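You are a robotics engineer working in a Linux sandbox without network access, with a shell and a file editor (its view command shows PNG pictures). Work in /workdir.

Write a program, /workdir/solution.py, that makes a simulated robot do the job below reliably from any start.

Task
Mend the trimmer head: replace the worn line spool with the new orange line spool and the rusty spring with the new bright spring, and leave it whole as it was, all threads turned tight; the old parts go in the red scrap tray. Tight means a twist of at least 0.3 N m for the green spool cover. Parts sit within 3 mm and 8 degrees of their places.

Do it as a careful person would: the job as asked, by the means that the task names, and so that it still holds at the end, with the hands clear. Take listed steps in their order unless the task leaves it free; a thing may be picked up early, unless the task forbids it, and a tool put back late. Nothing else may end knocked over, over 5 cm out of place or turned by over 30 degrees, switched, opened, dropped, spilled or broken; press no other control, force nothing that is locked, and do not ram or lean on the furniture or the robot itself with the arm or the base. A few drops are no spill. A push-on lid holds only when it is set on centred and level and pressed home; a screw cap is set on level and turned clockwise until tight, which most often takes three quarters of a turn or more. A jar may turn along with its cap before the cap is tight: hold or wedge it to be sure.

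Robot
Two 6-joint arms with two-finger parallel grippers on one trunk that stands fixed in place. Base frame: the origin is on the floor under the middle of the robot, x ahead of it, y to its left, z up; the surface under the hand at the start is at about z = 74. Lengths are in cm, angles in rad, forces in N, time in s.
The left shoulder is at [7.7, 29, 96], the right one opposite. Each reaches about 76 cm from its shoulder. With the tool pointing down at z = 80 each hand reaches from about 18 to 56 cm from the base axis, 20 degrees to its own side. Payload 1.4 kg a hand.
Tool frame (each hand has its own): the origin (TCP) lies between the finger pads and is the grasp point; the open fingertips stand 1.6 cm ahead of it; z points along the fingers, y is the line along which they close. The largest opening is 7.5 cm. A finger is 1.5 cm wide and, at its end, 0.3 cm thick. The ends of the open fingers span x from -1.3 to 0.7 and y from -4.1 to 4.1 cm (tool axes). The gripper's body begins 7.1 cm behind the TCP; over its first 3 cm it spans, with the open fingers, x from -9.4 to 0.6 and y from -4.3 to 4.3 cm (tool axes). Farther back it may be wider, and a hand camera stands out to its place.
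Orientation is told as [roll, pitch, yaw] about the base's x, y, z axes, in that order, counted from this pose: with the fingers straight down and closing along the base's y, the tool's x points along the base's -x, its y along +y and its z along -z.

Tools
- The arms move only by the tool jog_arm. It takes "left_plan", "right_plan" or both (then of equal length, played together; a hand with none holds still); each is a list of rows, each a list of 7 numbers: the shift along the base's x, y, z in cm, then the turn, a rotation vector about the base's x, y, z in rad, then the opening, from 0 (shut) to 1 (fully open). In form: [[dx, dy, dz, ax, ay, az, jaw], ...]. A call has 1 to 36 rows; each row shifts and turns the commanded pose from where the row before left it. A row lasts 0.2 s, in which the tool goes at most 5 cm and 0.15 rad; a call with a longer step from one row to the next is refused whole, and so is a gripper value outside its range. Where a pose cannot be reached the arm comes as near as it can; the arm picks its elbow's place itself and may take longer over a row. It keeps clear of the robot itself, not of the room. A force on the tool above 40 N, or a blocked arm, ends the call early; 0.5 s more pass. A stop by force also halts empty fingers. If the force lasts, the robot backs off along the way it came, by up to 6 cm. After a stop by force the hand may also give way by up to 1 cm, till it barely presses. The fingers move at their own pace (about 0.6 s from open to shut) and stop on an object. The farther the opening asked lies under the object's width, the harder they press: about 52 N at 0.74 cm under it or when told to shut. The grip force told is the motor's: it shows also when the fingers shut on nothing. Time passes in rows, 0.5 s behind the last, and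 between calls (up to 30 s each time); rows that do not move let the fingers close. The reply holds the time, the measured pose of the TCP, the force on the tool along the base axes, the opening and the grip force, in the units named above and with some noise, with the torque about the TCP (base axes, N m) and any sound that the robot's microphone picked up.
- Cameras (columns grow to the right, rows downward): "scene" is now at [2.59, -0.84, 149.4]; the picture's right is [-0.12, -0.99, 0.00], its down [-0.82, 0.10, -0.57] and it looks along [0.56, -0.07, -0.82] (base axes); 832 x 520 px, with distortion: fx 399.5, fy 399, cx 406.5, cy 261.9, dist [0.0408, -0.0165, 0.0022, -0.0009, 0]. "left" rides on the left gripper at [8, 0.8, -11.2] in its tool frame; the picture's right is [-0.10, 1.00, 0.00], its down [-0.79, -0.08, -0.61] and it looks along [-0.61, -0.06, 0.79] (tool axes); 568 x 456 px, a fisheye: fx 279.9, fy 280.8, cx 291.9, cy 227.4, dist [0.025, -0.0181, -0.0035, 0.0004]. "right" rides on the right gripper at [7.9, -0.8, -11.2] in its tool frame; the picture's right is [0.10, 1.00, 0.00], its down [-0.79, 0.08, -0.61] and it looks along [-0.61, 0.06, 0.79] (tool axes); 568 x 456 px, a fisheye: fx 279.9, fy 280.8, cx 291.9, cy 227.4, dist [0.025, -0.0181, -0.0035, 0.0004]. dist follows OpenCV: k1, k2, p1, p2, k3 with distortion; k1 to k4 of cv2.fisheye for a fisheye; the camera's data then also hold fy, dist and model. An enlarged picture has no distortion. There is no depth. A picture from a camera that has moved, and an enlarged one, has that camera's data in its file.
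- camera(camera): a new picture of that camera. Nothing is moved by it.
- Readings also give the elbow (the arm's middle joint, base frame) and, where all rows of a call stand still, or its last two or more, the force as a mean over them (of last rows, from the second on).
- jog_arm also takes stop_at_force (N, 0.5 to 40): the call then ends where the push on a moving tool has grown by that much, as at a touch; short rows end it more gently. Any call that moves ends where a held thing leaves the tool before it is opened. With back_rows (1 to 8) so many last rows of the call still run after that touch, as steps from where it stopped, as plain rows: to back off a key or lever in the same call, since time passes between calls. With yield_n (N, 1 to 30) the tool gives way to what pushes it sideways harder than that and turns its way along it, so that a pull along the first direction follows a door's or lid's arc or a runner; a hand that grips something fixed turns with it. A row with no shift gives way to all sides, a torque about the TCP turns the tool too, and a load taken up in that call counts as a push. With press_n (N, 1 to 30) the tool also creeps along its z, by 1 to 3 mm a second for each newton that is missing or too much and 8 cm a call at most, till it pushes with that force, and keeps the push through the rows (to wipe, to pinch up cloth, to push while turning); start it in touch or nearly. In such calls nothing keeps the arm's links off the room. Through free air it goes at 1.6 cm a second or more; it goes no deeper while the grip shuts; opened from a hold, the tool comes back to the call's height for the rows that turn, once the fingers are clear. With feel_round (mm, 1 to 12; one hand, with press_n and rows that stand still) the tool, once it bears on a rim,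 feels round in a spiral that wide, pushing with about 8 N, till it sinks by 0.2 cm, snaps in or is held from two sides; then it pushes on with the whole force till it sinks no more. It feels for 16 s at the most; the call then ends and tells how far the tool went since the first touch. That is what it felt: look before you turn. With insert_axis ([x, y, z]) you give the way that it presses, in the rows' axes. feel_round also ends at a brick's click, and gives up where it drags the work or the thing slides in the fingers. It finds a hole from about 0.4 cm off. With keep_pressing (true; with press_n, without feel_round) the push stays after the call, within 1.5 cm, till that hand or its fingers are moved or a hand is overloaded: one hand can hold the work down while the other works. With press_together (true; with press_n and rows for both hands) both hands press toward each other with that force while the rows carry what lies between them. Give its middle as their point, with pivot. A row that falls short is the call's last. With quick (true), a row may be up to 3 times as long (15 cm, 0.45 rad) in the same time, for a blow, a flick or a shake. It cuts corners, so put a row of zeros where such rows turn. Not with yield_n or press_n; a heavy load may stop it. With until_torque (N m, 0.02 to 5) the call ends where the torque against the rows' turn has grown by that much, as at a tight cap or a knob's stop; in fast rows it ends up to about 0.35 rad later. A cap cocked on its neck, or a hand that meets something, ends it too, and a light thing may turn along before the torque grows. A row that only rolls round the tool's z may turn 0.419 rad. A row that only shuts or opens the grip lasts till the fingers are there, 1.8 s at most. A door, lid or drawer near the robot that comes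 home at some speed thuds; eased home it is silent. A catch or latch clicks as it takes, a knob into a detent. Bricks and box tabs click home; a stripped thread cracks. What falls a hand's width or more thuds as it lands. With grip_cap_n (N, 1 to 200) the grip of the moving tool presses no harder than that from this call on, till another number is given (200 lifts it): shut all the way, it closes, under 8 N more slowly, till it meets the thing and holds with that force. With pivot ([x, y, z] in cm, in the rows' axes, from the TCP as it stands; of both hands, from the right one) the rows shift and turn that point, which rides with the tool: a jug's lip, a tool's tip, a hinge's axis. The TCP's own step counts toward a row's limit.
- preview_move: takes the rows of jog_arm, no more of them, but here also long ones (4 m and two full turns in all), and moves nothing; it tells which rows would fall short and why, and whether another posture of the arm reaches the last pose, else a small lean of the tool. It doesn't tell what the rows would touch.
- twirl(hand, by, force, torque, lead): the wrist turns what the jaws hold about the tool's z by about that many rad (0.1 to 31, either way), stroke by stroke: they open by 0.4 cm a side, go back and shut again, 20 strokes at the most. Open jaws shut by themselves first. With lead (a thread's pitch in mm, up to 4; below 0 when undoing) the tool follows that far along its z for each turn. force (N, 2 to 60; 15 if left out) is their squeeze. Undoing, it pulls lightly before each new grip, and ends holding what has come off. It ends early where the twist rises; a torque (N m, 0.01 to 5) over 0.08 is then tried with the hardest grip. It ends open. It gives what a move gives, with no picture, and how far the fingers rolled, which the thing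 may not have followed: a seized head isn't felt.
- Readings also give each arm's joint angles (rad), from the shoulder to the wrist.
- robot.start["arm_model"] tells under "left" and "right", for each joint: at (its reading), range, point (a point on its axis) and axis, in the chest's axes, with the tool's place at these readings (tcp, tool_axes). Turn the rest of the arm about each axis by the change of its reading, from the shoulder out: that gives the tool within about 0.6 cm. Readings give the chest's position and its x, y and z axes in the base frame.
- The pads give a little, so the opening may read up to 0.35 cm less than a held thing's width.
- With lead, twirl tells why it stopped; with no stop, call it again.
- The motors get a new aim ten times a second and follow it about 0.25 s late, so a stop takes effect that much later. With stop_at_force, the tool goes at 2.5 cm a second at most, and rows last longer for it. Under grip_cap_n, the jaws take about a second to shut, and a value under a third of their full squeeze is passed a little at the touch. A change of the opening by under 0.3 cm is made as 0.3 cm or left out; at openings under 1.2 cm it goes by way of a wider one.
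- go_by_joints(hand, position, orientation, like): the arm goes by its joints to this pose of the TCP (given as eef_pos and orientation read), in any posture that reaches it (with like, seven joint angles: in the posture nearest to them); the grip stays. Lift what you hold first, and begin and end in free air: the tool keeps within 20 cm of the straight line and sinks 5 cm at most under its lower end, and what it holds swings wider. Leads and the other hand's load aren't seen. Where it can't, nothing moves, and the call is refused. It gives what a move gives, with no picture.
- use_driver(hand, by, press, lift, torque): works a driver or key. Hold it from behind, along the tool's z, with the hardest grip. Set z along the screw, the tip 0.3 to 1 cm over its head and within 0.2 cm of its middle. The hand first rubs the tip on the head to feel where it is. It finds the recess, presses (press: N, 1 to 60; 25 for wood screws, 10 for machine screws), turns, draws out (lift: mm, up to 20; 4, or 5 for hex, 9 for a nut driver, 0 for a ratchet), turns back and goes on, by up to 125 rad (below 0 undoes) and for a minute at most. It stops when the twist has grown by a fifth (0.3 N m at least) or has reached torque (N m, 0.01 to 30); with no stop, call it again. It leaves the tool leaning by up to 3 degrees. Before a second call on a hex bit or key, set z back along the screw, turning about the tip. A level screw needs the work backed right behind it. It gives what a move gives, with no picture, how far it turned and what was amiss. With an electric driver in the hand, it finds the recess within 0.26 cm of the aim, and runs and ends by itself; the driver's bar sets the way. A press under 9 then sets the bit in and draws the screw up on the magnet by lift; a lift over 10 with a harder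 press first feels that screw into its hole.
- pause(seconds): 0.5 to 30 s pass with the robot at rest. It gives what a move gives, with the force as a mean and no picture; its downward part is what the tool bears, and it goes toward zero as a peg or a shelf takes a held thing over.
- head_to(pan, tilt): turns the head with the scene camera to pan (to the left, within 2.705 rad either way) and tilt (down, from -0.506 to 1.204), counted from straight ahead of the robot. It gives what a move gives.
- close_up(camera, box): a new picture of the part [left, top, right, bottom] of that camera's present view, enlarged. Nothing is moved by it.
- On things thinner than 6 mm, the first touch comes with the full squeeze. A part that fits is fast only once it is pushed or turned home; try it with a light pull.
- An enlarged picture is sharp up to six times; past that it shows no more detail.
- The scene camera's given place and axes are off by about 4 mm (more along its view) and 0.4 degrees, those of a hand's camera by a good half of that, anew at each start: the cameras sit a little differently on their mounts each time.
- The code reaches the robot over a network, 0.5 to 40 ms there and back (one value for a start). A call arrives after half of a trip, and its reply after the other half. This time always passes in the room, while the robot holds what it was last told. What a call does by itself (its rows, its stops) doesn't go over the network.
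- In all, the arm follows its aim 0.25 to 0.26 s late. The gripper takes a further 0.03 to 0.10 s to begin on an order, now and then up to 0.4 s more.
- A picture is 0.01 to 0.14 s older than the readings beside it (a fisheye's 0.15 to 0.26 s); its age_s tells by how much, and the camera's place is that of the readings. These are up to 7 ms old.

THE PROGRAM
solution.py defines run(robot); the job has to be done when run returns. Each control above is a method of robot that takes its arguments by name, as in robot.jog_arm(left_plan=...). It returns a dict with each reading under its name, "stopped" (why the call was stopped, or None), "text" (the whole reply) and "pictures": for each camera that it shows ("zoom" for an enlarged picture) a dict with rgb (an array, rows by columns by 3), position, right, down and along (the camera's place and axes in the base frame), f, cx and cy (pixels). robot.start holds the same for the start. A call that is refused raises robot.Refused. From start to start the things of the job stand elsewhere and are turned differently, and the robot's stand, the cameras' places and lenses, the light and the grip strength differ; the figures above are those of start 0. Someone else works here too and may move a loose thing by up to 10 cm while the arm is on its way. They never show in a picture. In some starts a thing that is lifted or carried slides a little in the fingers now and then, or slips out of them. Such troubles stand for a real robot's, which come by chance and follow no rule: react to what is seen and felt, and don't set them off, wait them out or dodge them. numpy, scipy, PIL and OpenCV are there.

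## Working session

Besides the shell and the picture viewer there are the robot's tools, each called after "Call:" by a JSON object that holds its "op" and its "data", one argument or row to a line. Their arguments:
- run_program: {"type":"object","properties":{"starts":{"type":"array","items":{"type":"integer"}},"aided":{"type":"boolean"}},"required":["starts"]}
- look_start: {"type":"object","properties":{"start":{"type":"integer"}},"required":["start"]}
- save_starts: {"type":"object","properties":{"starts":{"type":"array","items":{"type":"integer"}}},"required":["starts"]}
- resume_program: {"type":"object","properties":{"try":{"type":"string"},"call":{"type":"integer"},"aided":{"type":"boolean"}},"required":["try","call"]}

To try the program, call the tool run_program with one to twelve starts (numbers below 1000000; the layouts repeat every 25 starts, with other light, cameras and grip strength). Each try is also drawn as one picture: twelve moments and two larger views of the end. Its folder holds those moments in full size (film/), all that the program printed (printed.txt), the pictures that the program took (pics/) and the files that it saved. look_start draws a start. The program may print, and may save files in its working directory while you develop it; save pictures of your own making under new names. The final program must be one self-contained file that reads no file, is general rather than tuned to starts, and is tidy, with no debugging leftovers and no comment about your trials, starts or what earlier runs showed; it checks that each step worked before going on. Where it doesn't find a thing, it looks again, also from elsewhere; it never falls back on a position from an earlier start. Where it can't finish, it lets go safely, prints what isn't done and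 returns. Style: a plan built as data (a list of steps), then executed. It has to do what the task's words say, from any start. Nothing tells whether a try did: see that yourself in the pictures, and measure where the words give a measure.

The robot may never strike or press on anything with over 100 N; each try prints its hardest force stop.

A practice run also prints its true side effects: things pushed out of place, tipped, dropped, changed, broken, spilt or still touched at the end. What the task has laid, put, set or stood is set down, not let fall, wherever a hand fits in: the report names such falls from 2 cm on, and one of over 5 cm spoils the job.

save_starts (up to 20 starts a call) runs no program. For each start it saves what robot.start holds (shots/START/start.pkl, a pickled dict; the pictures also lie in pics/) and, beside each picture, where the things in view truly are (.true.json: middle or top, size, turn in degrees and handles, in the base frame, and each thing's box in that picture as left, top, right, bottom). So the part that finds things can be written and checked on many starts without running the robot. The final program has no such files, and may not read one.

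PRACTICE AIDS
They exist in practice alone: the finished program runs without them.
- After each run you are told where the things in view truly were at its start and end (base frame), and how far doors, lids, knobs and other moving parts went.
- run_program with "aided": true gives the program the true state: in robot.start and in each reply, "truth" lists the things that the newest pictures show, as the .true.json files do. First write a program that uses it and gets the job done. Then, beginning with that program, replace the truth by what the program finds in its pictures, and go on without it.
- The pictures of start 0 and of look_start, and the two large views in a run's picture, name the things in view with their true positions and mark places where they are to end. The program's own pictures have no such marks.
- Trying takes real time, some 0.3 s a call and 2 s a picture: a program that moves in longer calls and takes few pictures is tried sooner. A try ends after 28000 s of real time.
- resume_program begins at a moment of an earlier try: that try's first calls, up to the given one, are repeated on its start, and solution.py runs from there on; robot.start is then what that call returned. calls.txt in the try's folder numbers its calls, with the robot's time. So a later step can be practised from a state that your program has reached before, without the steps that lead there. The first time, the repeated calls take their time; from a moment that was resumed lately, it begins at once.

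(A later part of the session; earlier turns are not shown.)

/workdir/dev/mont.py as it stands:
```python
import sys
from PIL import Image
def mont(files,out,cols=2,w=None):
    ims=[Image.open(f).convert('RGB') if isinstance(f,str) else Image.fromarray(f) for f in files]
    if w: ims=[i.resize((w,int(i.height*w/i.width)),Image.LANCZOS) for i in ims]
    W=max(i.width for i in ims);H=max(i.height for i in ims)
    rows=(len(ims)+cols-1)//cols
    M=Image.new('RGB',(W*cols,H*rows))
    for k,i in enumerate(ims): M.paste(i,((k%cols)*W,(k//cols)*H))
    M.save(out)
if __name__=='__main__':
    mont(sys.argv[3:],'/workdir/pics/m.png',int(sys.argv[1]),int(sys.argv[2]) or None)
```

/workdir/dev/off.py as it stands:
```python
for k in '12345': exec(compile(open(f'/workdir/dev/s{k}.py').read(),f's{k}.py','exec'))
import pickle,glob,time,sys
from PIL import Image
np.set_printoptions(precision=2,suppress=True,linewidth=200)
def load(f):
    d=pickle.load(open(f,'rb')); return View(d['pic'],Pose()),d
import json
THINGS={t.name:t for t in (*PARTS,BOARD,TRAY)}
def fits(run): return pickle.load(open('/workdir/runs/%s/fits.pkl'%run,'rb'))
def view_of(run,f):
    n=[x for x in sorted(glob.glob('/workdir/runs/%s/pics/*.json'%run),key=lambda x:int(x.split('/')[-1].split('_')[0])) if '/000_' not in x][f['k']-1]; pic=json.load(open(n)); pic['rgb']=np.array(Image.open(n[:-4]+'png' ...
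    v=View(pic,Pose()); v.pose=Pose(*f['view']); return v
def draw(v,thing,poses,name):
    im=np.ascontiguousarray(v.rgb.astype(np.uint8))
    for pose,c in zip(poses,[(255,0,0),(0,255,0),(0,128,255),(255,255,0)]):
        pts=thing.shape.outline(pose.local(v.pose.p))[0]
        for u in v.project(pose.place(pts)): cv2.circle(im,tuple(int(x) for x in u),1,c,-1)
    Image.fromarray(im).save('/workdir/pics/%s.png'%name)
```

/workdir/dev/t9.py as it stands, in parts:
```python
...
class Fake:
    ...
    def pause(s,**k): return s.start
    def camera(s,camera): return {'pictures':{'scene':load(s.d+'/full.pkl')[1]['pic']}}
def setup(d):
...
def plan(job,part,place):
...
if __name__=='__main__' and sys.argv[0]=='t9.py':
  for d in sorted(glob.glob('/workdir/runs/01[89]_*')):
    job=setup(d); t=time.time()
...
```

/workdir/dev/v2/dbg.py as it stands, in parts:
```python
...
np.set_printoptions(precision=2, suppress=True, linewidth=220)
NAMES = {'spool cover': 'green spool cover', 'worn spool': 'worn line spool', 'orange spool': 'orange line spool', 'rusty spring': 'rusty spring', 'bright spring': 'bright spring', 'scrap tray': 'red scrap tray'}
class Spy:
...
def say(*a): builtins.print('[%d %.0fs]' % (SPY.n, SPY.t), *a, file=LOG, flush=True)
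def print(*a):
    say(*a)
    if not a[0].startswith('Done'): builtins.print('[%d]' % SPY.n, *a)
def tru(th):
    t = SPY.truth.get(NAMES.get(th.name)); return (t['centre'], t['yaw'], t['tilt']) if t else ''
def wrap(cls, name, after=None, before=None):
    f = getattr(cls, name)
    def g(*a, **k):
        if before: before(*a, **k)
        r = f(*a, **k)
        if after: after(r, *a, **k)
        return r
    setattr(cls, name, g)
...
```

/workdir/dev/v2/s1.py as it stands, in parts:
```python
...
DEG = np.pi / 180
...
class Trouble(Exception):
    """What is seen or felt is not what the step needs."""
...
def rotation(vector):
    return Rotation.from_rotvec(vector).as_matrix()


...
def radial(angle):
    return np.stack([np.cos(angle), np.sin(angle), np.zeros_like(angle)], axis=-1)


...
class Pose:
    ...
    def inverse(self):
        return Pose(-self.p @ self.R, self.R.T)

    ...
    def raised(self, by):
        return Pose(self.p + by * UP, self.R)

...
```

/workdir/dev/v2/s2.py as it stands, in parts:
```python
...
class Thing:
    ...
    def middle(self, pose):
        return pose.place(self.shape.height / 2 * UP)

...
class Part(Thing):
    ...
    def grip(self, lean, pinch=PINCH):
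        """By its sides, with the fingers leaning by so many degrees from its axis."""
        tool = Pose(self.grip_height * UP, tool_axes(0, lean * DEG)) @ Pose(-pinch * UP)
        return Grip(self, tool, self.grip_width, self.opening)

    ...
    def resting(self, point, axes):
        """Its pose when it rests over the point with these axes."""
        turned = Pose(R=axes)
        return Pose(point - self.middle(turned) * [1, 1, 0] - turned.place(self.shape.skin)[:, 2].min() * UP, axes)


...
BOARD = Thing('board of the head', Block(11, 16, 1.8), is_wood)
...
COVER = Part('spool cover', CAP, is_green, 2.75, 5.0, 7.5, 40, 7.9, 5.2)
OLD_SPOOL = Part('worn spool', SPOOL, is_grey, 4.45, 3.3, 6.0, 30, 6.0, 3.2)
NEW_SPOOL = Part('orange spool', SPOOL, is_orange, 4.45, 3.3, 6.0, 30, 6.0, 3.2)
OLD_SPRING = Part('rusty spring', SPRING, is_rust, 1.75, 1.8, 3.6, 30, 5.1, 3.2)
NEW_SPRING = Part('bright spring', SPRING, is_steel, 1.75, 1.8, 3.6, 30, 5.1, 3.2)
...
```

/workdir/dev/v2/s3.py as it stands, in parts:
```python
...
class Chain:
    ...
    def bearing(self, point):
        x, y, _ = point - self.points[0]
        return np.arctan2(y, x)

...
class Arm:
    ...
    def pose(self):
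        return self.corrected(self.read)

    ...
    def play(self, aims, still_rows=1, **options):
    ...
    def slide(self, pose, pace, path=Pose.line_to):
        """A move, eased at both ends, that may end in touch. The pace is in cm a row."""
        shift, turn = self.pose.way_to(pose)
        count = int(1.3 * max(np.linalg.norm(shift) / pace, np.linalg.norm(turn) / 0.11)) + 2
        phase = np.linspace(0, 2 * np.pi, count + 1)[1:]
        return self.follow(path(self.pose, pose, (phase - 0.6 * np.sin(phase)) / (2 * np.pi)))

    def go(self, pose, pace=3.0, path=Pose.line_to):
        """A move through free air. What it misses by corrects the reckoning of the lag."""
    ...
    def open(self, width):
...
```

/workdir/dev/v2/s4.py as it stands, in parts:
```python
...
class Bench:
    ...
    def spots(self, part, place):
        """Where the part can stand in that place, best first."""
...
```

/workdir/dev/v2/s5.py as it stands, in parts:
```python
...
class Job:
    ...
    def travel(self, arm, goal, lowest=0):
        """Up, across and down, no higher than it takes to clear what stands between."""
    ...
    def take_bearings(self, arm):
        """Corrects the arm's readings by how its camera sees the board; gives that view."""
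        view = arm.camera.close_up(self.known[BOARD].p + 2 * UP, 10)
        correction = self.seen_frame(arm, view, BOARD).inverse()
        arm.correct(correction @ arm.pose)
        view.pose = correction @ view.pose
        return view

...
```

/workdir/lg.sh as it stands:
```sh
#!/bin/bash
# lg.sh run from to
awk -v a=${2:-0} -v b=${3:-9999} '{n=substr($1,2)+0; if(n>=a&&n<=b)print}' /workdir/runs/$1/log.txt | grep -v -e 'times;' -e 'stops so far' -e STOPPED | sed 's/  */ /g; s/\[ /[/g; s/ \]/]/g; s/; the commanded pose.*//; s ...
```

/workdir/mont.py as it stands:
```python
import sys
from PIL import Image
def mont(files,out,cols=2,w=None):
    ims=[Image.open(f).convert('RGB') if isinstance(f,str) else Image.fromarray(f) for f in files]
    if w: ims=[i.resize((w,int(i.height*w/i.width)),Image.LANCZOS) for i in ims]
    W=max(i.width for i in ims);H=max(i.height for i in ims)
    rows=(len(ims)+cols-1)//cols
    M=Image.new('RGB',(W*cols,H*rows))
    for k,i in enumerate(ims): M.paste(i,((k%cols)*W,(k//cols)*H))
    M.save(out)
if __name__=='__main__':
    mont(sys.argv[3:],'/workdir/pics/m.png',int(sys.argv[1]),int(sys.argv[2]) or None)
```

```bash
cd /workdir/dev && cat > inj.py <<'E'


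# ======== development: deliberate drops, to practise recovery
SCEN = None
def drop(job, arm, shift, tip, heading):
    """shift (x, y, z) of the part, tip in degrees about a level axis at this heading from the arm's bearing"""
    part = arm.load.part; pose = arm.pose @ arm.load.tool.inverse(); mid = Pose(part.middle(pose))
    axis = radial(arm.chain.bearing(pose.p) + (heading + 90) * DEG)
    goal = Pose(mid.p + shift, rotation(tip * DEG * axis)) @ mid.inverse() @ arm.pose
    arm.slide(goal, 0.6)
    arm.jaw = min(1, (arm.load.width + 1.5) / 7.5); arm.play([], still_rows=2)
    arm.slide(arm.pose.raised(4), 1.0); arm.jaw = 0.0; arm.play([], still_rows=3)
    say('INJECTED', part.name, shift, tip, heading, tru(part))
    raise Trouble('injected drop')
def due(kind, part):
    for e in SCEN:
        if e[0] == kind and e[1] is part:
            SCEN.remove(e); return e[2:]
def after_pick(r, job, arm, grip, pose):
    e = due('pick', grip.part)
    if e: drop(job, arm, *e)
def before_insert(job, arm, seat):
    part = arm.load.part; e = due('insert', part)
    if e:
        job.travel(arm, (seat.raised(part.entry - part.seat + 0.5) @ arm.load.tool).raised(1.8)); job.take_bearings(arm)
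        arm.go((seat.raised(part.entry - part.seat + 1.5) @ arm.load.tool), 0.5); drop(job, arm, *e)
def before_down(job, arm, spot, place):
    e = due('lifted', arm.load.part)
    if e: drop(job, arm, *e)
wrap(Job, 'pick', after_pick); wrap(Job, 'insert', None, before_insert); wrap(Job, 'set_down', None, before_down)
_run2 = run
def run(robot):
    global SCEN
    key = [t for t in robot.start['truth'] if t['name'] == 'orange line spool'][0]['centre']
    SCEN = list(SCENS[min(LAY, key=lambda k: np.hypot(*np.subtract(LAY[k], key[:2])))])
    _run2(robot)
E
python3 - <<'E'
import pickle,glob
L={}
for d in glob.glob('/workdir/runs/01[89]_*'):
    T={t['name']:t.get('centre') for t in pickle.load(open(d+'/full.pkl','rb'))['truth']}
    L[int(d.split('start')[1])]=(T['orange line spool'][:2],T['bright spring'][:2],T['green spool cover'][1])
L[0]=([62.1,15.1],[48.6,27.4],3.0)
open('lay.py','w').write('LAY = '+repr({k:v[0] for k,v in sorted(L.items())})+'\n')
for k,v in sorted(L.items()): print(k,v)
E
```

```text
0 ([62.1, 15.1], [48.6, 27.4], 3.0)
1 ([43.1, 29.8], [45.1, 21.1], 3.0)
2 ([50.5, 36.5], [44.1, 13.5], 3.0)
3 ([45.8, 29.6], [51.3, 22.0], 3.0)
4 ([40.1, 18.5], [50.2, 47.2], 13.0)
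5 ([42.0, 16.5], [63.3, 28.4], 3.0)
6 ([55.4, 27.1], [54.5, 13.4], -7.0)
7 ([35.1, 37.0], [58.3, 29.4], 3.0)
8 ([72.1, 34.7], [45.5, 16.7], 3.0)
9 ([36.3, 19.2], [50.0, 46.2], 13.0)
10 ([36.9, 16.3], [45.3, 31.9], 3.0)
11 ([50.5, 25.1], [52.7, 16.9], 3.0)
12 ([57.9, 24.9], [53.5, 34.2], 3.0)
13 ([62.7, 23.4], [40.9, -4.3], -12.0)
14 ([55.1, 3.8], [36.0, 5.4], -17.0)
15 ([65.0, 29.5], [30.1, 17.7], 13.0)
16 ([54.2, 24.1], [43.5, 30.2], 3.0)
17 ([51.0, 32.8], [53.4, 25.0], 13.0)
18 ([44.4, 25.3], [50.1, 35.9], 13.0)
19 ([56.3, 20.9], [43.9, 24.4], -7.0)
20 ([51.5, 3.7], [37.2, 5.5], -12.0)
22 ([66.9, 26.8], [39.6, 15.9], 13.0)
23 ([57.1, 23.3], [53.2, 39.0], -7.0)
24 ([53.2, 20.9], [43.4, 11.3], -7.0)
```

```bash
cd /workdir/dev && cat > sc.py <<'E'
SCENS = {
 1: [('pick', NEW_SPRING, [0, 0, 0.5], 0, 0), ('pick', OLD_SPRING, [0, 0, 0.5], 0, 0), ('lifted', COVER, [0, 0, -0.5], 0, 0)],
 2: [('pick', NEW_SPRING, [0, 0, 0], 45, 0), ('pick', OLD_SPOOL, [0.8, 0, 1.0], 0, 0)],
 3: [('pick', NEW_SPRING, [0, 0, 0], 45, 90), ('lifted', COVER, [0.8, 0, 0], 0, 0)],
 4: [('pick', NEW_SPRING, [0, 0, 0], 45, 45), ('pick', OLD_SPRING, [0, 1.0, 0], 0, 0)],
 5: [('pick', OLD_SPRING, [0, -1.8, 0], 45, 0), ('insert', NEW_SPOOL, [0, 0.8, 0], 0, 0)],
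 6: [('pick', OLD_SPRING, [-1.8, 0, 0], 45, 90), ('insert', COVER, [0.8, 0, 0], 0, 0)],
 7: [('pick', OLD_SPRING, [1.8, 0, 0], 45, 90), ('pick', NEW_SPOOL, [0, 0, 2], 10, 0)],
 8: [('insert', NEW_SPRING, [0, 0.6, 0], 0, 0), ('pick', OLD_SPOOL, [0, 0, 1.0], 0, 0)],
 9: [('insert', NEW_SPRING, [0, 2.0, -0.5], 0, 0), ('pick', OLD_SPOOL, [0, -2.0, 1.5], 0, 0)],
 13: [('pick', NEW_SPRING, [0, 0, 0], 45, 135), ('pick', OLD_SPRING, [0, -6, 1.5], 0, 0)],
 14: [('pick', NEW_SPRING, [0, 0, 2], 0, 0), ('pick', OLD_SPOOL, [0, -7, 2], 0, 0)],
 23: [('pick', NEW_SPRING, [0, 0, 0], 45, 20), ('lifted', COVER, [-5, 0, 1], 0, 0)],
}
E
./mk.sh s1.py s2.py s3.py s4.py s5.py dbg.py lay.py sc.py inj.py; python3 -c "import ast;ast.parse(open('/workdir/solution.py').read())"
cat > t14.py <<'E'
exec(open('t9.py').read())
for d in sorted(glob.glob('/workdir/runs/01[89]_*'))[int(sys.argv[1])::2]:
    o=[]
    for h in (0,45,90,135):
        job=setup(d); b=job.bench; t=time.time()
        B=b.known[BOARD].p
        b.known[COVER]=b.spots(COVER,'mat')[0]
        for p in (OLD_SPOOL,OLD_SPRING): b.known[p]=b.spots(p,'tray')[0]
        b.known[NEW_SPRING]=NEW_SPRING.resting(b.known[NEW_SPRING].p,rotation(np.pi/2*radial((h+90)*DEG)))
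        o.append(plan(job,NEW_SPRING,'head')+' %.0fs'%(time.time()-t))
    print(d[-7:],' | '.join(o),flush=True)
E
(OMP_NUM_THREADS=1 timeout 1500 python3 t14.py 0 > /tmp/t14a.txt 2>&1 &) ; (OMP_NUM_THREADS=1 timeout 1500 python3 t14.py 1 > /tmp/t14b.txt 2>&1 &); sleep 1
```

```text
(no output)
```

Call:
{"op": "run_program", "data": {
  "starts": [1,2,3,4,5,6,7,8,9,13,14,23],
  "aided": true
}}

```text
start 1: the program ran to its end; ended at 348 s after 318 calls; force stops 0; side effects: none; picture: runs/030_start1/film.png
truly, at the start (base frame, cm): bright spring middle [45.1, 21.1, 75.4], turned -151.0 degrees; orange line spool middle [43.1, 29.8, 76.9], turned -113.0 degrees; green spool cover middle [51.0, 3.0, 80.2], turned -90.0 degrees; worn line spool middle [51.0, 3.0, 80.1], turned -90.0 degrees; trimmer scrap top [54.5, -35.0, 74.4], turned -90.0 degrees
truly, at the end (base frame, cm): bright spring middle [45.1, 21.1, 75.4], turned -151.0 degrees; orange line spool middle [43.1, 29.8, 76.9], turned -113.0 degrees; green spool cover middle [50.2, 3.3, 82.5], turned 23.0 degrees; worn line spool middle [50.9, 3.1, 80.1], turned -92.0 degrees; trimmer scrap top [54.5, -35.0, 74.4], turned -90.0 degrees; red scrap tray middle [54.5, -35.0, 75.5], turned -90.0 degrees
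[158] Trouble in "unscrew the cover and set it aside": injected drop
[171] Trouble in "unscrew the cover and set it aside": no hand can take the spool cover from where it is to the mat
[180] Trouble in "unscrew the cover and set it aside": no hand can take the spool cover from where it is to the mat
[189] Trouble in "unscrew the cover and set it aside": no hand can take the spool cover from where it is to the mat
[198] Trouble in "unscrew the cover and set it aside": no hand can take the spool cover from where it is to the mat
[207] Trouble in "unscrew the cover and set it aside": no hand can take the spool cover from where it is to the mat
[215] Not done: unscrew the cover and set it aside; put the worn spool in the scrap tray; put the rusty spring in the scrap tray; set the bright spring on its post; set the orange spool over the spring; set the cover on and screw it tight; take the hands away and look the work over
[215] real 431s, cpu 50s, pics 47

start 2: the program ran to its end; ended at 540 s after 368 calls; force stops 6, the hardest at 40 N; side effects: none; picture: runs/030_start2/film.png
truly, at the start (base frame, cm): bright spring middle [44.1, 13.5, 75.4], turned 8.0 degrees; orange line spool middle [50.5, 36.5, 76.9], turned -77.0 degrees; green spool cover middle [51.0, 3.0, 80.2], turned -90.0 degrees; worn line spool middle [51.0, 3.0, 80.1], turned -90.0 degrees; trimmer scrap top [54.5, -35.0, 74.4], turned -90.0 degrees
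truly, at the end (base frame, cm): bright spring middle [48.5, 20.4, 75.0], turned 81.0 degrees; orange line spool middle [50.5, 36.5, 76.9], turned -77.0 degrees; green spool cover middle [34.6, 3.5, 75.6], turned -162.0 degrees; worn line spool middle [54.1, -32.0, 77.3], turned -132.0 degrees; rusty spring middle [56.6, -39.9, 75.8], turned -141.0 degrees; trimmer scrap top [54.5, -35.0, 74.4], turned -90.0 degrees; leaflet middle [72.4, -0.3, 87.3], turned -103.0 degrees
[184] Trouble in "put the worn spool in the scrap tray": injected drop
[282] Trouble in "set the bright spring on its post": the left hand does not see the bright spring where it was
[312] Trouble in "set the bright spring on its post": injected drop
[320] Trouble in "set the bright spring on its post": the left arm's move ended early: stopped in row 9 (left hand): the force on the tool passed its limit at 40 N (the readings are from after the stop); the commanded pose is now the measured one
[325] Trouble in "set the bright spring on its post": the left arm's move ended early: stopped in row 5 (left hand): the force on the tool passed its limit at 40 N (the readings are from after the stop); the commanded pose is now the measured one
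[330] Trouble in "set the bright spring on its post": the left arm's move ended early: stopped in row 6 (left hand): the force on the tool passed its limit at 40 N (the readings are from after the stop); the commanded pose is now the measured one
[335] Trouble in "set the bright spring on its post": the left arm's move ended early: stopped in row 7 (left hand): the force on the tool passed its limit at 40 N (the readings are from after the stop); the commanded pose is now the measured one
[345] Not done: set the bright spring on its post; set the orange spool over the spring; set the cover on and screw it tight; take the hands away and look the work over
[345] real 553s, cpu 46s, pics 70

start 3: the program ran to its end; ended at 1161 s after 822 calls; force stops 0; side effects: none; picture: runs/030_start3/film.png
truly, at the start (base frame, cm): bright spring middle [51.3, 22.0, 75.4], turned 81.0 degrees; orange line spool middle [45.8, 29.6, 76.9], turned -85.0 degrees; green spool cover middle [51.0, 3.0, 80.2], turned -90.0 degrees; worn line spool middle [51.0, 3.0, 80.1], turned -90.0 degrees; trimmer scrap top [54.5, -35.0, 74.4], turned -90.0 degrees
truly, at the end (base frame, cm): bright spring middle [50.9, 3.0, 78.6], turned 121.0 degrees; orange line spool middle [50.9, 3.1, 80.1], turned -115.0 degrees; green spool cover middle [51.0, 3.0, 80.2], turned 4.0 degrees; worn line spool middle [54.1, -32.0, 77.3], turned -129.0 degrees; rusty spring middle [55.9, -39.9, 75.8], turned -137.0 degrees; trimmer scrap top [54.5, -35.0, 74.4], turned -90.0 degrees
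[146] Trouble in "unscrew the cover and set it aside": injected drop
[300] Trouble in "set the bright spring on its post": injected drop
[317] Trouble in "set the bright spring on its post": the left hand does not see the bright spring where it was
[748] real 1126s, cpu 88s, pics 135

start 4: the program ran to its end; ended at 1008 s after 680 calls; force stops 0; side effects: none; picture: runs/030_start4/film.png
truly, at the start (base frame, cm): bright spring middle [50.2, 47.2, 75.4], turned 24.0 degrees; orange line spool middle [40.1, 18.5, 76.9], turned -143.0 degrees; green spool cover middle [51.0, 13.0, 80.2], turned -90.0 degrees; worn line spool middle [51.0, 13.0, 80.1], turned -90.0 degrees; trimmer scrap top [54.5, -25.0, 74.4], turned -90.0 degrees; red scrap tray middle [54.5, -25.0, 75.5], turned -90.0 degrees
truly, at the end (base frame, cm): bright spring middle [51.0, 13.0, 78.6], turned -6.0 degrees; orange line spool middle [51.1, 13.0, 80.1], turned -144.0 degrees; green spool cover middle [51.0, 13.0, 80.2], turned -154.0 degrees; worn line spool middle [54.1, -22.3, 77.3], turned -125.0 degrees; rusty spring middle [57.4, -30.2, 75.8], turned -135.0 degrees; trimmer scrap top [54.5, -25.0, 74.4], turned -90.0 degrees
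[215] Trouble in "put the rusty spring in the scrap tray": injected drop
[284] Trouble in "set the bright spring on its post": injected drop
[619] real 989s, cpu 84s, pics 118

start 5: the program ran to its end; ended at 1006 s after 663 calls; force stops 0; side effects: none; picture: runs/030_start5/film.png
truly, at the start (base frame, cm): orange line spool middle [42.0, 16.5, 76.9], turned 169.0 degrees; green spool cover middle [51.0, 3.0, 80.2], turned -90.0 degrees; worn line spool middle [51.0, 3.0, 80.1], turned -90.0 degrees; trimmer scrap top [54.5, -35.0, 74.4], turned -90.0 degrees
truly, at the end (base frame, cm): bright spring middle [51.0, 3.0, 78.6], turned 119.0 degrees; orange line spool middle [51.1, 3.0, 80.1], turned 159.0 degrees; green spool cover middle [51.0, 3.0, 80.2], turned -32.0 degrees; worn line spool middle [54.3, -31.9, 77.3], turned -128.0 degrees; rusty spring middle [56.1, -40.3, 75.4], turned 0.0 degrees; trimmer scrap top [54.5, -35.0, 74.4], turned -90.0 degrees
[253] Trouble in "put the rusty spring in the scrap tray": injected drop
[389] Trouble in "set the orange spool over the spring": injected drop
[636] real 1001s, cpu 87s, pics 118

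start 6: the program ran to its end; ended at 910 s after 527 calls; force stops 0; side effects: none; picture: runs/030_start6/film.png
truly, at the start (base frame, cm): bright spring middle [54.5, 13.4, 75.4], turned -54.0 degrees; orange line spool middle [55.4, 27.1, 76.9], turned -1.0 degrees; green spool cover middle [51.0, -7.0, 80.2], turned -90.0 degrees; worn line spool middle [51.0, -7.0, 80.1], turned -90.0 degrees; trimmer scrap top [54.5, -45.0, 74.4], turned -90.0 degrees
truly, at the end (base frame, cm): bright spring middle [54.5, 13.4, 75.4], turned -54.0 degrees; orange line spool middle [55.4, 27.1, 76.9], turned -1.0 degrees; green spool cover middle [37.1, -6.9, 75.6], turned -10.0 degrees; worn line spool middle [53.9, -41.8, 77.3], turned -128.0 degrees; rusty spring middle [49.6, -4.7, 78.6], turned -72.0 degrees; trimmer scrap top [54.5, -45.0, 74.4], turned -90.0 degrees; red scrap tray middle [54.5, -45.0, 75.5], turned -90.0 degrees
[224] Trouble in "put the rusty spring in the scrap tray": injected drop
[259] Trouble in "put the rusty spring in the scrap tray": the fingers shut to 1.12 cm, not on the rusty spring
[404] Trouble in "put the rusty spring in the scrap tray": the fingers shut to 0.0 cm, not on the rusty spring
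[434] Trouble in "put the rusty spring in the scrap tray": the fingers shut to 2.27 cm, not on the rusty spring
[466] Trouble in "put the rusty spring in the scrap tray": the fingers shut to 2.44 cm, not on the rusty spring
[497] Trouble in "put the rusty spring in the scrap tray": the fingers shut to 2.41 cm, not on the rusty spring
[510] Not done: put the rusty spring in the scrap tray; set the bright spring on its post; set the orange spool over the spring; set the cover on and screw it tight; take the hands away and look the work over
[510] real 1022s, cpu 256s, pics 152

start 7: the program ran to its end; ended at 965 s after 648 calls; force stops 0; side effects: none; picture: runs/030_start7/film.png
truly, at the start (base frame, cm): bright spring middle [58.3, 29.4, 75.4], turned 130.0 degrees; orange line spool middle [35.1, 37.0, 76.9], turned -112.0 degrees; green spool cover middle [51.0, 3.0, 80.2], turned -90.0 degrees; worn line spool middle [51.0, 3.0, 80.1], turned -90.0 degrees; trimmer scrap top [54.5, -35.0, 74.4], turned -90.0 degrees
truly, at the end (base frame, cm): orange line spool middle [50.9, 3.1, 80.1], turned -159.0 degrees; green spool cover middle [51.0, 3.0, 80.2], turned -108.0 degrees; worn line spool middle [54.0, -32.1, 77.3], turned -130.0 degrees; rusty spring middle [56.4, -40.2, 75.8], turned -134.0 degrees; trimmer scrap top [54.5, -35.0, 74.4], turned -90.0 degrees; red scrap tray middle [54.5, -35.0, 75.5], turned -90.0 degrees
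[260] Trouble in "put the rusty spring in the scrap tray": injected drop
[376] Trouble in "set the orange spool over the spring": injected drop
[617] real 928s, cpu 65s, pics 109

start 8: the program ran to its end; ended at 578 s after 400 calls; force stops 0; side effects: none; picture: runs/030_start8/film.png
truly, at the start (base frame, cm): bright spring middle [45.5, 16.7, 75.4], turned -89.0 degrees; orange line spool middle [72.1, 34.7, 76.9], turned -40.0 degrees; green spool cover middle [51.0, 3.0, 80.2], turned -90.0 degrees; worn line spool middle [51.0, 3.0, 80.1], turned -90.0 degrees; trimmer scrap top [54.5, -35.0, 74.4], turned -90.0 degrees; red scrap tray middle [54.5, -35.0, 75.5], turned -90.0 degrees
truly, at the end (base frame, cm): bright spring middle [48.7, 4.3, 78.6], turned -78.0 degrees; orange line spool middle [72.1, 34.7, 76.9], turned -40.0 degrees; green spool cover middle [36.6, 2.7, 75.6], turned -157.0 degrees; worn line spool middle [54.0, -32.1, 77.3], turned -131.0 degrees; rusty spring middle [55.8, -39.9, 75.8], turned -135.0 degrees; trimmer scrap top [54.5, -35.0, 74.4], turned -90.0 degrees; red scrap tray middle [54.5, -35.0, 75.5], turned -90.0 degrees
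[181] Trouble in "put the worn spool in the scrap tray": injected drop
[292] Trouble in "set the bright spring on its post": injected drop
[323] Trouble in "set the bright spring on its post": something holds the left hand back
[327] Trouble in "set the bright spring on its post": something holds the left hand back
[331] Trouble in "set the bright spring on its post": something holds the left hand back
[335] Trouble in "set the bright spring on its post": something holds the left hand back
[339] Trouble in "set the bright spring on its post": something holds the left hand back
[354] Not done: set the bright spring on its post; set the orange spool over the spring; set the cover on and screw it tight; take the hands away and look the work over
[354] real 584s, cpu 47s, pics 72

start 9: the program ran to its end; ended at 419 s after 409 calls; force stops 0; side effects: none; picture: runs/030_start9/film.png
truly, at the start (base frame, cm): bright spring middle [50.0, 46.2, 75.4], turned 130.0 degrees; orange line spool middle [36.3, 19.2, 76.9], turned -44.0 degrees; green spool cover middle [51.0, 13.0, 80.2], turned -90.0 degrees; worn line spool middle [51.0, 13.0, 80.1], turned -90.0 degrees; trimmer scrap top [54.5, -25.0, 74.4], turned -90.0 degrees; red scrap tray middle [54.5, -25.0, 75.5], turned -90.0 degrees
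truly, at the end (base frame, cm): bright spring middle [50.0, 46.2, 75.4], turned 130.0 degrees; orange line spool middle [36.3, 19.2, 76.9], turned -44.0 degrees; green spool cover middle [33.8, 5.7, 75.6], turned -55.0 degrees; worn line spool middle [50.9, 11.4, 82.9], turned -89.0 degrees; trimmer scrap top [54.5, -25.0, 74.4], turned -90.0 degrees
[184] Trouble in "put the worn spool in the scrap tray": injected drop
[199] Trouble in "put the worn spool in the scrap tray": no hand can take the worn spool from where it is to the tray
[209] Trouble in "put the worn spool in the scrap tray": no hand can take the worn spool from where it is to the tray
[219] Trouble in "put the worn spool in the scrap tray": no hand can take the worn spool from where it is to the tray
[229] Trouble in "put the worn spool in the scrap tray": no hand can take the worn spool from where it is to the tray
[239] Trouble in "put the worn spool in the scrap tray": no hand can take the worn spool from where it is to the tray
[247] Not done: put the worn spool in the scrap tray; put the rusty spring in the scrap tray; set the bright spring on its post; set the orange spool over the spring; set the cover on and screw it tight; take the hands away and look the work over
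[247] real 557s, cpu 79s, pics 63

start 13: the program ran to its end; ended at 954 s after 625 calls; force stops 0; side effects: none; picture: runs/030_start13/film.png
truly, at the start (base frame, cm): bright spring middle [40.9, -4.3, 75.4], turned -93.0 degrees; orange line spool middle [62.7, 23.4, 76.9], turned 7.0 degrees; green spool cover middle [51.0, -12.0, 80.2], turned -90.0 degrees; worn line spool middle [51.0, -12.0, 80.1], turned -90.0 degrees; trimmer scrap top [54.5, -50.0, 74.4], turned -90.0 degrees; red scrap tray middle [54.5, -50.0, 75.5], turned -90.0 degrees; leaflet middle [73.1, -13.8, 87.3], turned -97.0 degrees
truly, at the end (base frame, cm): orange line spool middle [51.0, -12.0, 80.1], turned -30.0 degrees; green spool cover middle [51.0, -12.0, 80.2], turned -22.0 degrees; worn line spool middle [53.7, -46.7, 77.3], turned -130.0 degrees; rusty spring middle [52.7, -54.8, 75.4], turned -180.0 degrees; trimmer scrap top [54.5, -50.0, 74.4], turned -90.0 degrees; red scrap tray middle [54.5, -50.0, 75.5], turned -90.0 degrees
[231] Trouble in "put the rusty spring in the scrap tray": injected drop
[302] Trouble in "set the bright spring on its post": injected drop
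[600] real 936s, cpu 66s, pics 114

start 14: the program ran to its end; ended at 403 s after 345 calls; force stops 0; side effects: none; picture: runs/030_start14/film.png
truly, at the start (base frame, cm): bright spring middle [36.0, 5.4, 75.4], turned -64.0 degrees; orange line spool middle [55.1, 3.8, 76.9], turned -108.0 degrees; green spool cover middle [51.0, -17.0, 80.2], turned -90.0 degrees; worn line spool middle [51.0, -17.0, 80.1], turned -90.0 degrees; trimmer scrap top [54.5, -55.0, 74.4], turned -90.0 degrees; red scrap tray middle [54.5, -55.0, 75.5], turned -90.0 degrees
truly, at the end (base frame, cm): bright spring middle [36.0, 5.4, 75.4], turned -64.0 degrees; orange line spool middle [55.1, 3.8, 76.9], turned -108.0 degrees; green spool cover middle [36.8, -11.8, 75.6], turned -14.0 degrees; worn line spool middle [50.8, -28.8, 77.8], turned -93.0 degrees; rusty spring middle [51.0, -17.0, 78.6], turned -90.0 degrees; trimmer scrap top [54.5, -55.0, 74.4], turned -90.0 degrees; red scrap tray middle [54.5, -55.0, 75.5], turned -90.0 degrees
[176] Trouble in "put the worn spool in the scrap tray": injected drop
[192] Trouble in "put the worn spool in the scrap tray": no hand can take the worn spool from where it is to the tray
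[202] Trouble in "put the worn spool in the scrap tray": no hand can take the worn spool from where it is to the tray
[212] Trouble in "put the worn spool in the scrap tray": no hand can take the worn spool from where it is to the tray
[222] Trouble in "put the worn spool in the scrap tray": no hand can take the worn spool from where it is to the tray
[232] Trouble in "put the worn spool in the scrap tray": no hand can take the worn spool from where it is to the tray
[240] Not done: put the worn spool in the scrap tray; put the rusty spring in the scrap tray; set the bright spring on its post; set the orange spool over the spring; set the cover on and screw it tight; take the hands away and look the work over
[240] real 534s, cpu 81s, pics 65

start 23: the program ran to its end; ended at 475 s after 313 calls; force stops 0; side effects: none; picture: runs/030_start23/film.png
truly, at the start (base frame, cm): bright spring middle [53.2, 39.0, 75.4], turned -111.0 degrees; orange line spool middle [57.1, 23.3, 76.9], turned 153.0 degrees; green spool cover middle [51.0, -7.0, 80.2], turned -90.0 degrees; worn line spool middle [51.0, -7.0, 80.1], turned -90.0 degrees; trimmer scrap top [54.5, -45.0, 74.4], turned -90.0 degrees
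truly, at the end (base frame, cm): bright spring middle [53.2, 39.0, 75.4], turned -111.0 degrees; orange line spool middle [57.1, 23.3, 76.9], turned 153.0 degrees; green spool cover middle [45.6, 3.6, 75.7], turned 165.0 degrees; worn line spool middle [50.9, -7.1, 80.1], turned -88.0 degrees; trimmer scrap top [54.5, -45.0, 74.4], turned -90.0 degrees; red scrap tray middle [54.5, -45.0, 75.5], turned -90.0 degrees
[146] Trouble in "unscrew the cover and set it aside": injected drop
[176] Trouble in "unscrew the cover and set it aside": the fingers shut to 0.0 cm, not on the spool cover
[204] Trouble in "unscrew the cover and set it aside": the fingers shut to 0.0 cm, not on the spool cover
[230] Trouble in "unscrew the cover and set it aside": the fingers shut to 0.0 cm, not on the spool cover
[258] Trouble in "unscrew the cover and set it aside": the fingers shut to 0.0 cm, not on the spool cover
[286] Trouble in "unscrew the cover and set it aside": the fingers shut to 0.0 cm, not on the spool cover
[300] Not done: unscrew the cover and set it aside; put the worn spool in the scrap tray; put the rusty spring in the scrap tray; set the bright spring on its post; set the orange spool over the spring; set the cover on and screw it tight; take the hands away and look the work over
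[300] real 445s, cpu 23s, pics 59
```

```bash
cd /workdir; cat /tmp/t14a.txt /tmp/t14b.txt | cut -c1-200; grep -h INJECTED runs/030_*/log.txt | cut -c1-140; echo; ./lg.sh 030_start1 152 171 | cut -c1-150 | tail -22; ls runs/030_start1/pics | tail -5
```

```text
_start0 l-50@40,12/10>l20 2s | l-50@40,12/10>l20 2s | l50@39,12/10>l20 2s | l-50@40,12/10>l20 2s
start10 l-50@40,9/10>l20 2s | l-60@40,9/20>l20 2s | l50@39,9/10>l20 2s | l-50@40,9/10>l20 2s
_start2 l-50@40,12/10>l20 2s | l-60@40,12/20>l20 3s | l50@39,12/10>l20 2s | l-50@40,12/10>l20 2s
_start4 l-50@30,14/10>l20 2s | l-50@30,14/10>l20 2s | l50@30,15/10>l20 2s | l-50@30,14/10>l20 4s
_start6 l-50@40,3/10>r20 2s | l-60@40,3/20>r20 2s | l80@40,3/90>l-50@40,3/10>r20 11s | l-50@40,3/10>r20 4s
_start8 l-50@40,12/10>l20 8s | l-60@40,12/20>l20 8s | l50@39,12/10>l20 5s | l-50@40,12/10>l20 5s
start12 l-50@37,15/10>l20 8s | l-50@37,15/10>l20 3s | l-50@37,15/10>l20 3s | l-50@37,15/10>l20 2s
start14 r-50@30,-2/10>r20 3s | r-50@42,-2/10>r20 4s | l50@42,-2/10>r20 2s | r-50@42,-2/10>r20 4s
start16 l-50@40,12/10>l20 2s | l-50@40,12/10>l20 2s | l50@39,12/10>l20 2s | l-50@40,12/10>l20 2s
start18 l-50@34,21/10>l20 2s | l80@34,21/90>l-50@34,21/10>l20 6s | l50@33,21/10>l20 2s | l-50@34,21/10>l20 2s
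start20 r-50@39,0/10>r20 3s | r-50@39,0/10>r20 3s | l50@39,0/10>r20 2s | r-50@39,0/10>r20 4s
start23 l-50@37,6/10>r20 2s | l-50@37,6/10>r20 2s | l70@39,6/20>r20 4s | l-50@40,6/10>r20 2s
_start1 l-50@40,12/10>l20 2s | l-50@40,12/10>l20 2s | l-50@40,12/10>l20 2s | l-50@40,12/10>l20 2s
start11 l-50@40,12/10>l20 2s | l-50@40,12/10>l20 2s | l-50@40,12/10>l20 2s | l-60@40,12/20>l20 2s
_start3 l-50@40,12/10>l20 2s | l-50@40,12/10>l20 2s | l-50@40,12/10>l20 2s | l-50@40,12/10>l20 2s
_start5 l-50@39,-6/10>l20 1s | l-50@39,-6/10>l20 1s | lE@41,9/90>l-50@39,-6/10>l20 6s | l-50@39,-6/10>l20 2s
_start7 l-50@37,15/10>l20 2s | l-50@37,15/10>l20 2s | lE@38,15/90>l-50@37,15/10>l20 9s | l-50@37,15/10>l20 2s
_start9 l-50@39,11/10>l20 6s | l-50@39,11/10>l20 7s | l50@39,12/10>l20 5s | l-50@39,11/10>l20 6s
start13 r-50@39,-2/10>r20 4s | l-50@40,-2/10>r20 11s | r-50@39,-2/10>r20 3s | r-50@39,-2/10>r20 4s
start15 l50@27,12/10>l20 2s | l-50@28,11/10>l20 3s | l50@27,12/10>l20 2s | l-60@37,18/20>l20 4s
start17 l-50@37,21/10>l20 2s | l90@37,21/90>l-50@37,21/10>l20 5s | l-50@37,21/10>l20 3s | l-60@37,21/20>l20 3s
start19 l-50@37,6/10>r20 3s | l-50@37,6/10>r20 2s | l50@36,6/10>r20 2s | l-50@37,6/10>r20 2s
start22 l-50@37,18/10>l20 3s | l-60@37,18/20>l20 4s | l50@36,18/10>l20 2s | l-50@37,18/10>l20 3s
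start24 r-50@39,6/10>r20 3s | r-50@39,6/10>r20 3s | l50@39,6/10>r20 2s | l-50@40,6/10>r20 3s
[158 269s] INJECTED spool cover [0, 0, -0.5] 0 0 ([50.2, 3.3, 82.5], 23.0, 24)
[231 375s] INJECTED rusty spring [0, -6, 1.5] 0 0 ([49.8, -30.2, 75.0], 30.0, 90)
[302 493s] INJECTED bright spring [0, 0, 0] 45 135 ([39.4, -4.9, 75.4], -94.0, 0)
[176 310s] INJECTED worn spool [0, -7, 2] 0 0 ([50.8, -28.8, 77.8], -93.0, 16)
[184 303s] INJECTED worn spool [0.8, 0, 1.0] 0 0 ([51.1, 3.0, 80.1], -94.0, 0)
[312 505s] INJECTED bright spring [0, 0, 0] 45 0 ([48.5, 20.4, 75.0], 81.0, 90)
[146 256s] INJECTED spool cover [-5, 0, 1] 0 0 ([45.3, 3.6, 75.7], 164.0, 178)
[146 243s] INJECTED spool cover [0.8, 0, 0] 0 0 ([51.0, 3.0, 80.8], -16.0, 0)
[300 485s] INJECTED bright spring [0, 0, 0] 45 90 ([51.0, 17.5, 75.0], 0.0, 90)
[215 362s] INJECTED rusty spring [0, 1.0, 0] 0 0 ([51.1, 13.0, 78.6], -85.0, 0)
[284 474s] INJECTED bright spring [0, 0, 0] 45 45 ([50.0, 45.4, 75.0], 152.0, 90)
[253 406s] INJECTED rusty spring [0, -1.8, 0] 45 0 ([36.7, -10.6, 75.0], -43.0, 90)
[389 625s] INJECTED orange spool [0, 0.8, 0] 0 0 ([50.0, 3.6, 82.9], 158.0, 3)
[224 377s] INJECTED rusty spring [-1.8, 0, 0] 45 90 ([49.0, -8.6, 78.6], -79.0, 0)
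[260 409s] INJECTED rusty spring [1.8, 0, 0] 45 90 ([51.0, 3.0, 78.6], -83.0, 0)
[376 582s] INJECTED orange spool [0, 0, 2] 10 0 ([32.8, 36.4, 76.9], -112.0, 0)
[181 303s] INJECTED worn spool [0, 0, 1.0] 0 0 ([51.0, 2.9, 80.1], -93.0, 0)
[292 479s] INJECTED bright spring [0, 0.6, 0] 0 0 ([48.5, 3.9, 78.6], -82.0, 0)
[184 323s] INJECTED worn spool [0, -2.0, 1.5] 0 0 ([50.9, 11.4, 82.9], -89.0, 3)

[167 281s] fit#23 S spool cover m0.52 [51.89 3.09 78.35] d [1.94 -0.28 1.37] ax [11.1 -7.8] ([50.2, 3.3, 82.5], 23.0, 24)
[167 281s] SEEN spool cover [51.89 3.09 78.35] 166 ([50.2, 3.3, 82.5], 23.0, 24)
[168 281s] fit#24 S spool cover m0.52 [51.86 3.09 78.39] d [-0.04 0. 0.03] ax [11.4 -7.9] ([50.2, 3.3, 82.5], 23.0, 24)
[168 281s] fit#24 S spool cover m0.52 [51.78 3.08 78.53] d [-0.12 0. 0.18] ax [11.4 -7.9] ([50.2, 3.3, 82.5], 23.0, 24)
[168 281s] fit#24 S spool cover m0.35 [52.36 3.36 78.52] d [0.38 0.23 0.14] ax [3.2 -22.6] ([50.2, 3.3, 82.5], 23.0, 24)
[168 281s] fit#24 S spool cover m0.26 [52.3 3.3 78.68] d [0.47 0.36 0.26] ax [-2.4 19.] ([50.2, 3.3, 82.5], 23.0, 24)
[168 281s] fit#24 S spool cover m0.34 [52.36 3.36 78.76] d [0.18 0.21 0.33] ax [-10.7 14.2] ([50.2, 3.3, 82.5], 23.0, 24)
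[168 281s] fit#24 S spool cover m0.37 [52.27 3.06 78.75] d [0.45 -0.11 0.4] ax [-23.4 -9.1] ([50.2, 3.3, 82.5], 23.0, 24)
[168 281s] fit#24 S spool cover m0.32 [52.29 3.36 78.78] d [0.26 0.38 0.22] ax [-28.4 29.2] ([50.2, 3.3, 82.5], 23.0, 24)
[168 281s] fit#24 S spool cover m0.38 [51.85 3.14 78.56] d [-0.11 0.16 0.13] ax [-44.6 -3.9] ([50.2, 3.3, 82.5], 23.0, 24)
[168 281s] fit#24 S spool cover m0.28 [52.05 2.89 78.6] d [0.08 -0.35 0.05] ax [-30.2 -27.8] ([50.2, 3.3, 82.5], 23.0, 24)
[168 281s] fit#24 S spool cover m0.27 [52.45 3.33 78.57] d [0.45 0.04 0.28] ax [37. -26.] ([50.2, 3.3, 82.5], 23.0, 24)
[168 281s] fit#24 S spool cover m0.44 [52.32 3.31 78.88] d [0.46 0.02 0.54] ax [45.9 7.2] ([50.2, 3.3, 82.5], 23.0, 24)
[168 281s] fit#24 S spool cover m0.32 [52.33 3.34 78.67] d [0.33 0.4 0.34] ax [37. 27.9] ([50.2, 3.3, 82.5], 23.0, 24)
[168 281s] fit#24 S spool cover m0.40 [52.06 3.99 77.29] d [-0.62 1.25 -0.49] ax [-5.2 20.8] ([50.2, 3.3, 82.5], 23.0, 24)
[168 281s] fit#24 S spool cover m0.52 [51.86 3.06 78.41] d [-0.36 0.22 0.01] ax [11.7 -9.] ([50.2, 3.3, 82.5], 23.0, 24)
[168 281s] SEEN spool cover [51.86 3.09 78.39] 166 ([50.2, 3.3, 82.5], 23.0, 24)
[169 281s] fit#25 S orange spool m0.90 [43.34 29.98 76.46] d [-0.01 -0. 0.03] ax [-0.2 -0.4] ([43.1, 29.8, 76.9], -113.0, 0)
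[169 281s] SEEN orange spool [43.35 30. 76.43] 0 ([43.1, 29.8, 76.9], -113.0, 0)
[170 281s] fit#26 S bright sprin m0.38 [45.27 21.27 74.84] d [0.06 0.04 -0.11] ax [0.3 0.] ([45.1, 21.1, 75.4], -151.0, 0)
[170 281s] SEEN bright spring [45.21 21.24 74.94] 0 ([45.1, 21.1, 75.4], -151.0, 0)
[171 281s] Trouble in "unscrew the cover and set it aside": no hand can take the spool cover from where it is to the mat
321_zoom.png
322_zoom.json
322_zoom.png
323_scene.json
323_scene.png
```

```bash
cd /workdir/dev; cat > t15.py <<'E'
exec(open('off.py').read())
cases=[('030_start1','spool cover',158),('030_start9','worn spool',184),('030_start14','worn spool',176),('030_start23','spool cover',146),('030_start5','orange spool',389),('030_start6','rusty spring',224),('030_start8','bright spring',292),('030_start3','spool cover',146)]
names=[]
for run,th,n in cases:
    F=[f for f in fits(run) if f['thing']==th and f['n']>n and f['view'][0][2]>130]
    F=[f for f in F if f['n']<F[0]['n']+12]
    f=max(F,key=lambda f:f['match']); v=view_of(run,f); draw(v,THINGS[th],[Pose(*f['fit'])],'c'+run[9:]); names.append('pics/c%s.png'%run[9:])
    print(run,f['k'],f['n'],'%.2f'%f['match'],THINGS[th].middle(Pose(*f['fit'])),round(Pose(*f['fit']).tilt/DEG),f['truth'])
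import os; os.system('cd /workdir; python3 mont.py 4 380 '+' '.join(names))
E
timeout 200 python3 t15.py
```

```text
030_start1 28 176 0.53 [51.75  3.08 78.59] 166 ([50.2, 3.3, 82.5], 23.0, 24)
030_start9 35 195 0.75 [51.11 11.77 79.07] 177 ([50.9, 11.4, 82.9], -89.0, 3)
030_start14 37 188 0.42 [ 49.51 -16.6   80.5 ] 167 ([50.8, -28.8, 77.8], -93.0, 16)
030_start23 26 158 0.81 [45.15  3.91 77.23] 1 ([45.3, 3.6, 75.7], 164.0, 178)
030_start5 84 398 0.98 [50.36  3.92 82.79] 3 ([50.0, 3.6, 82.9], 158.0, 3)
030_start6 46 234 0.32 [49.16 -7.77 78.57] 1 ([49.0, -8.6, 78.6], -79.0, 0)
030_start8 65 301 0.31 [50.12  4.84 76.5 ] 1 ([48.5, 3.9, 78.6], -82.0, 0)
030_start3 22 155 1.00 [51.08  3.06 80.8 ] 0 ([51.0, 3.0, 80.8], -16.0, 0)
```

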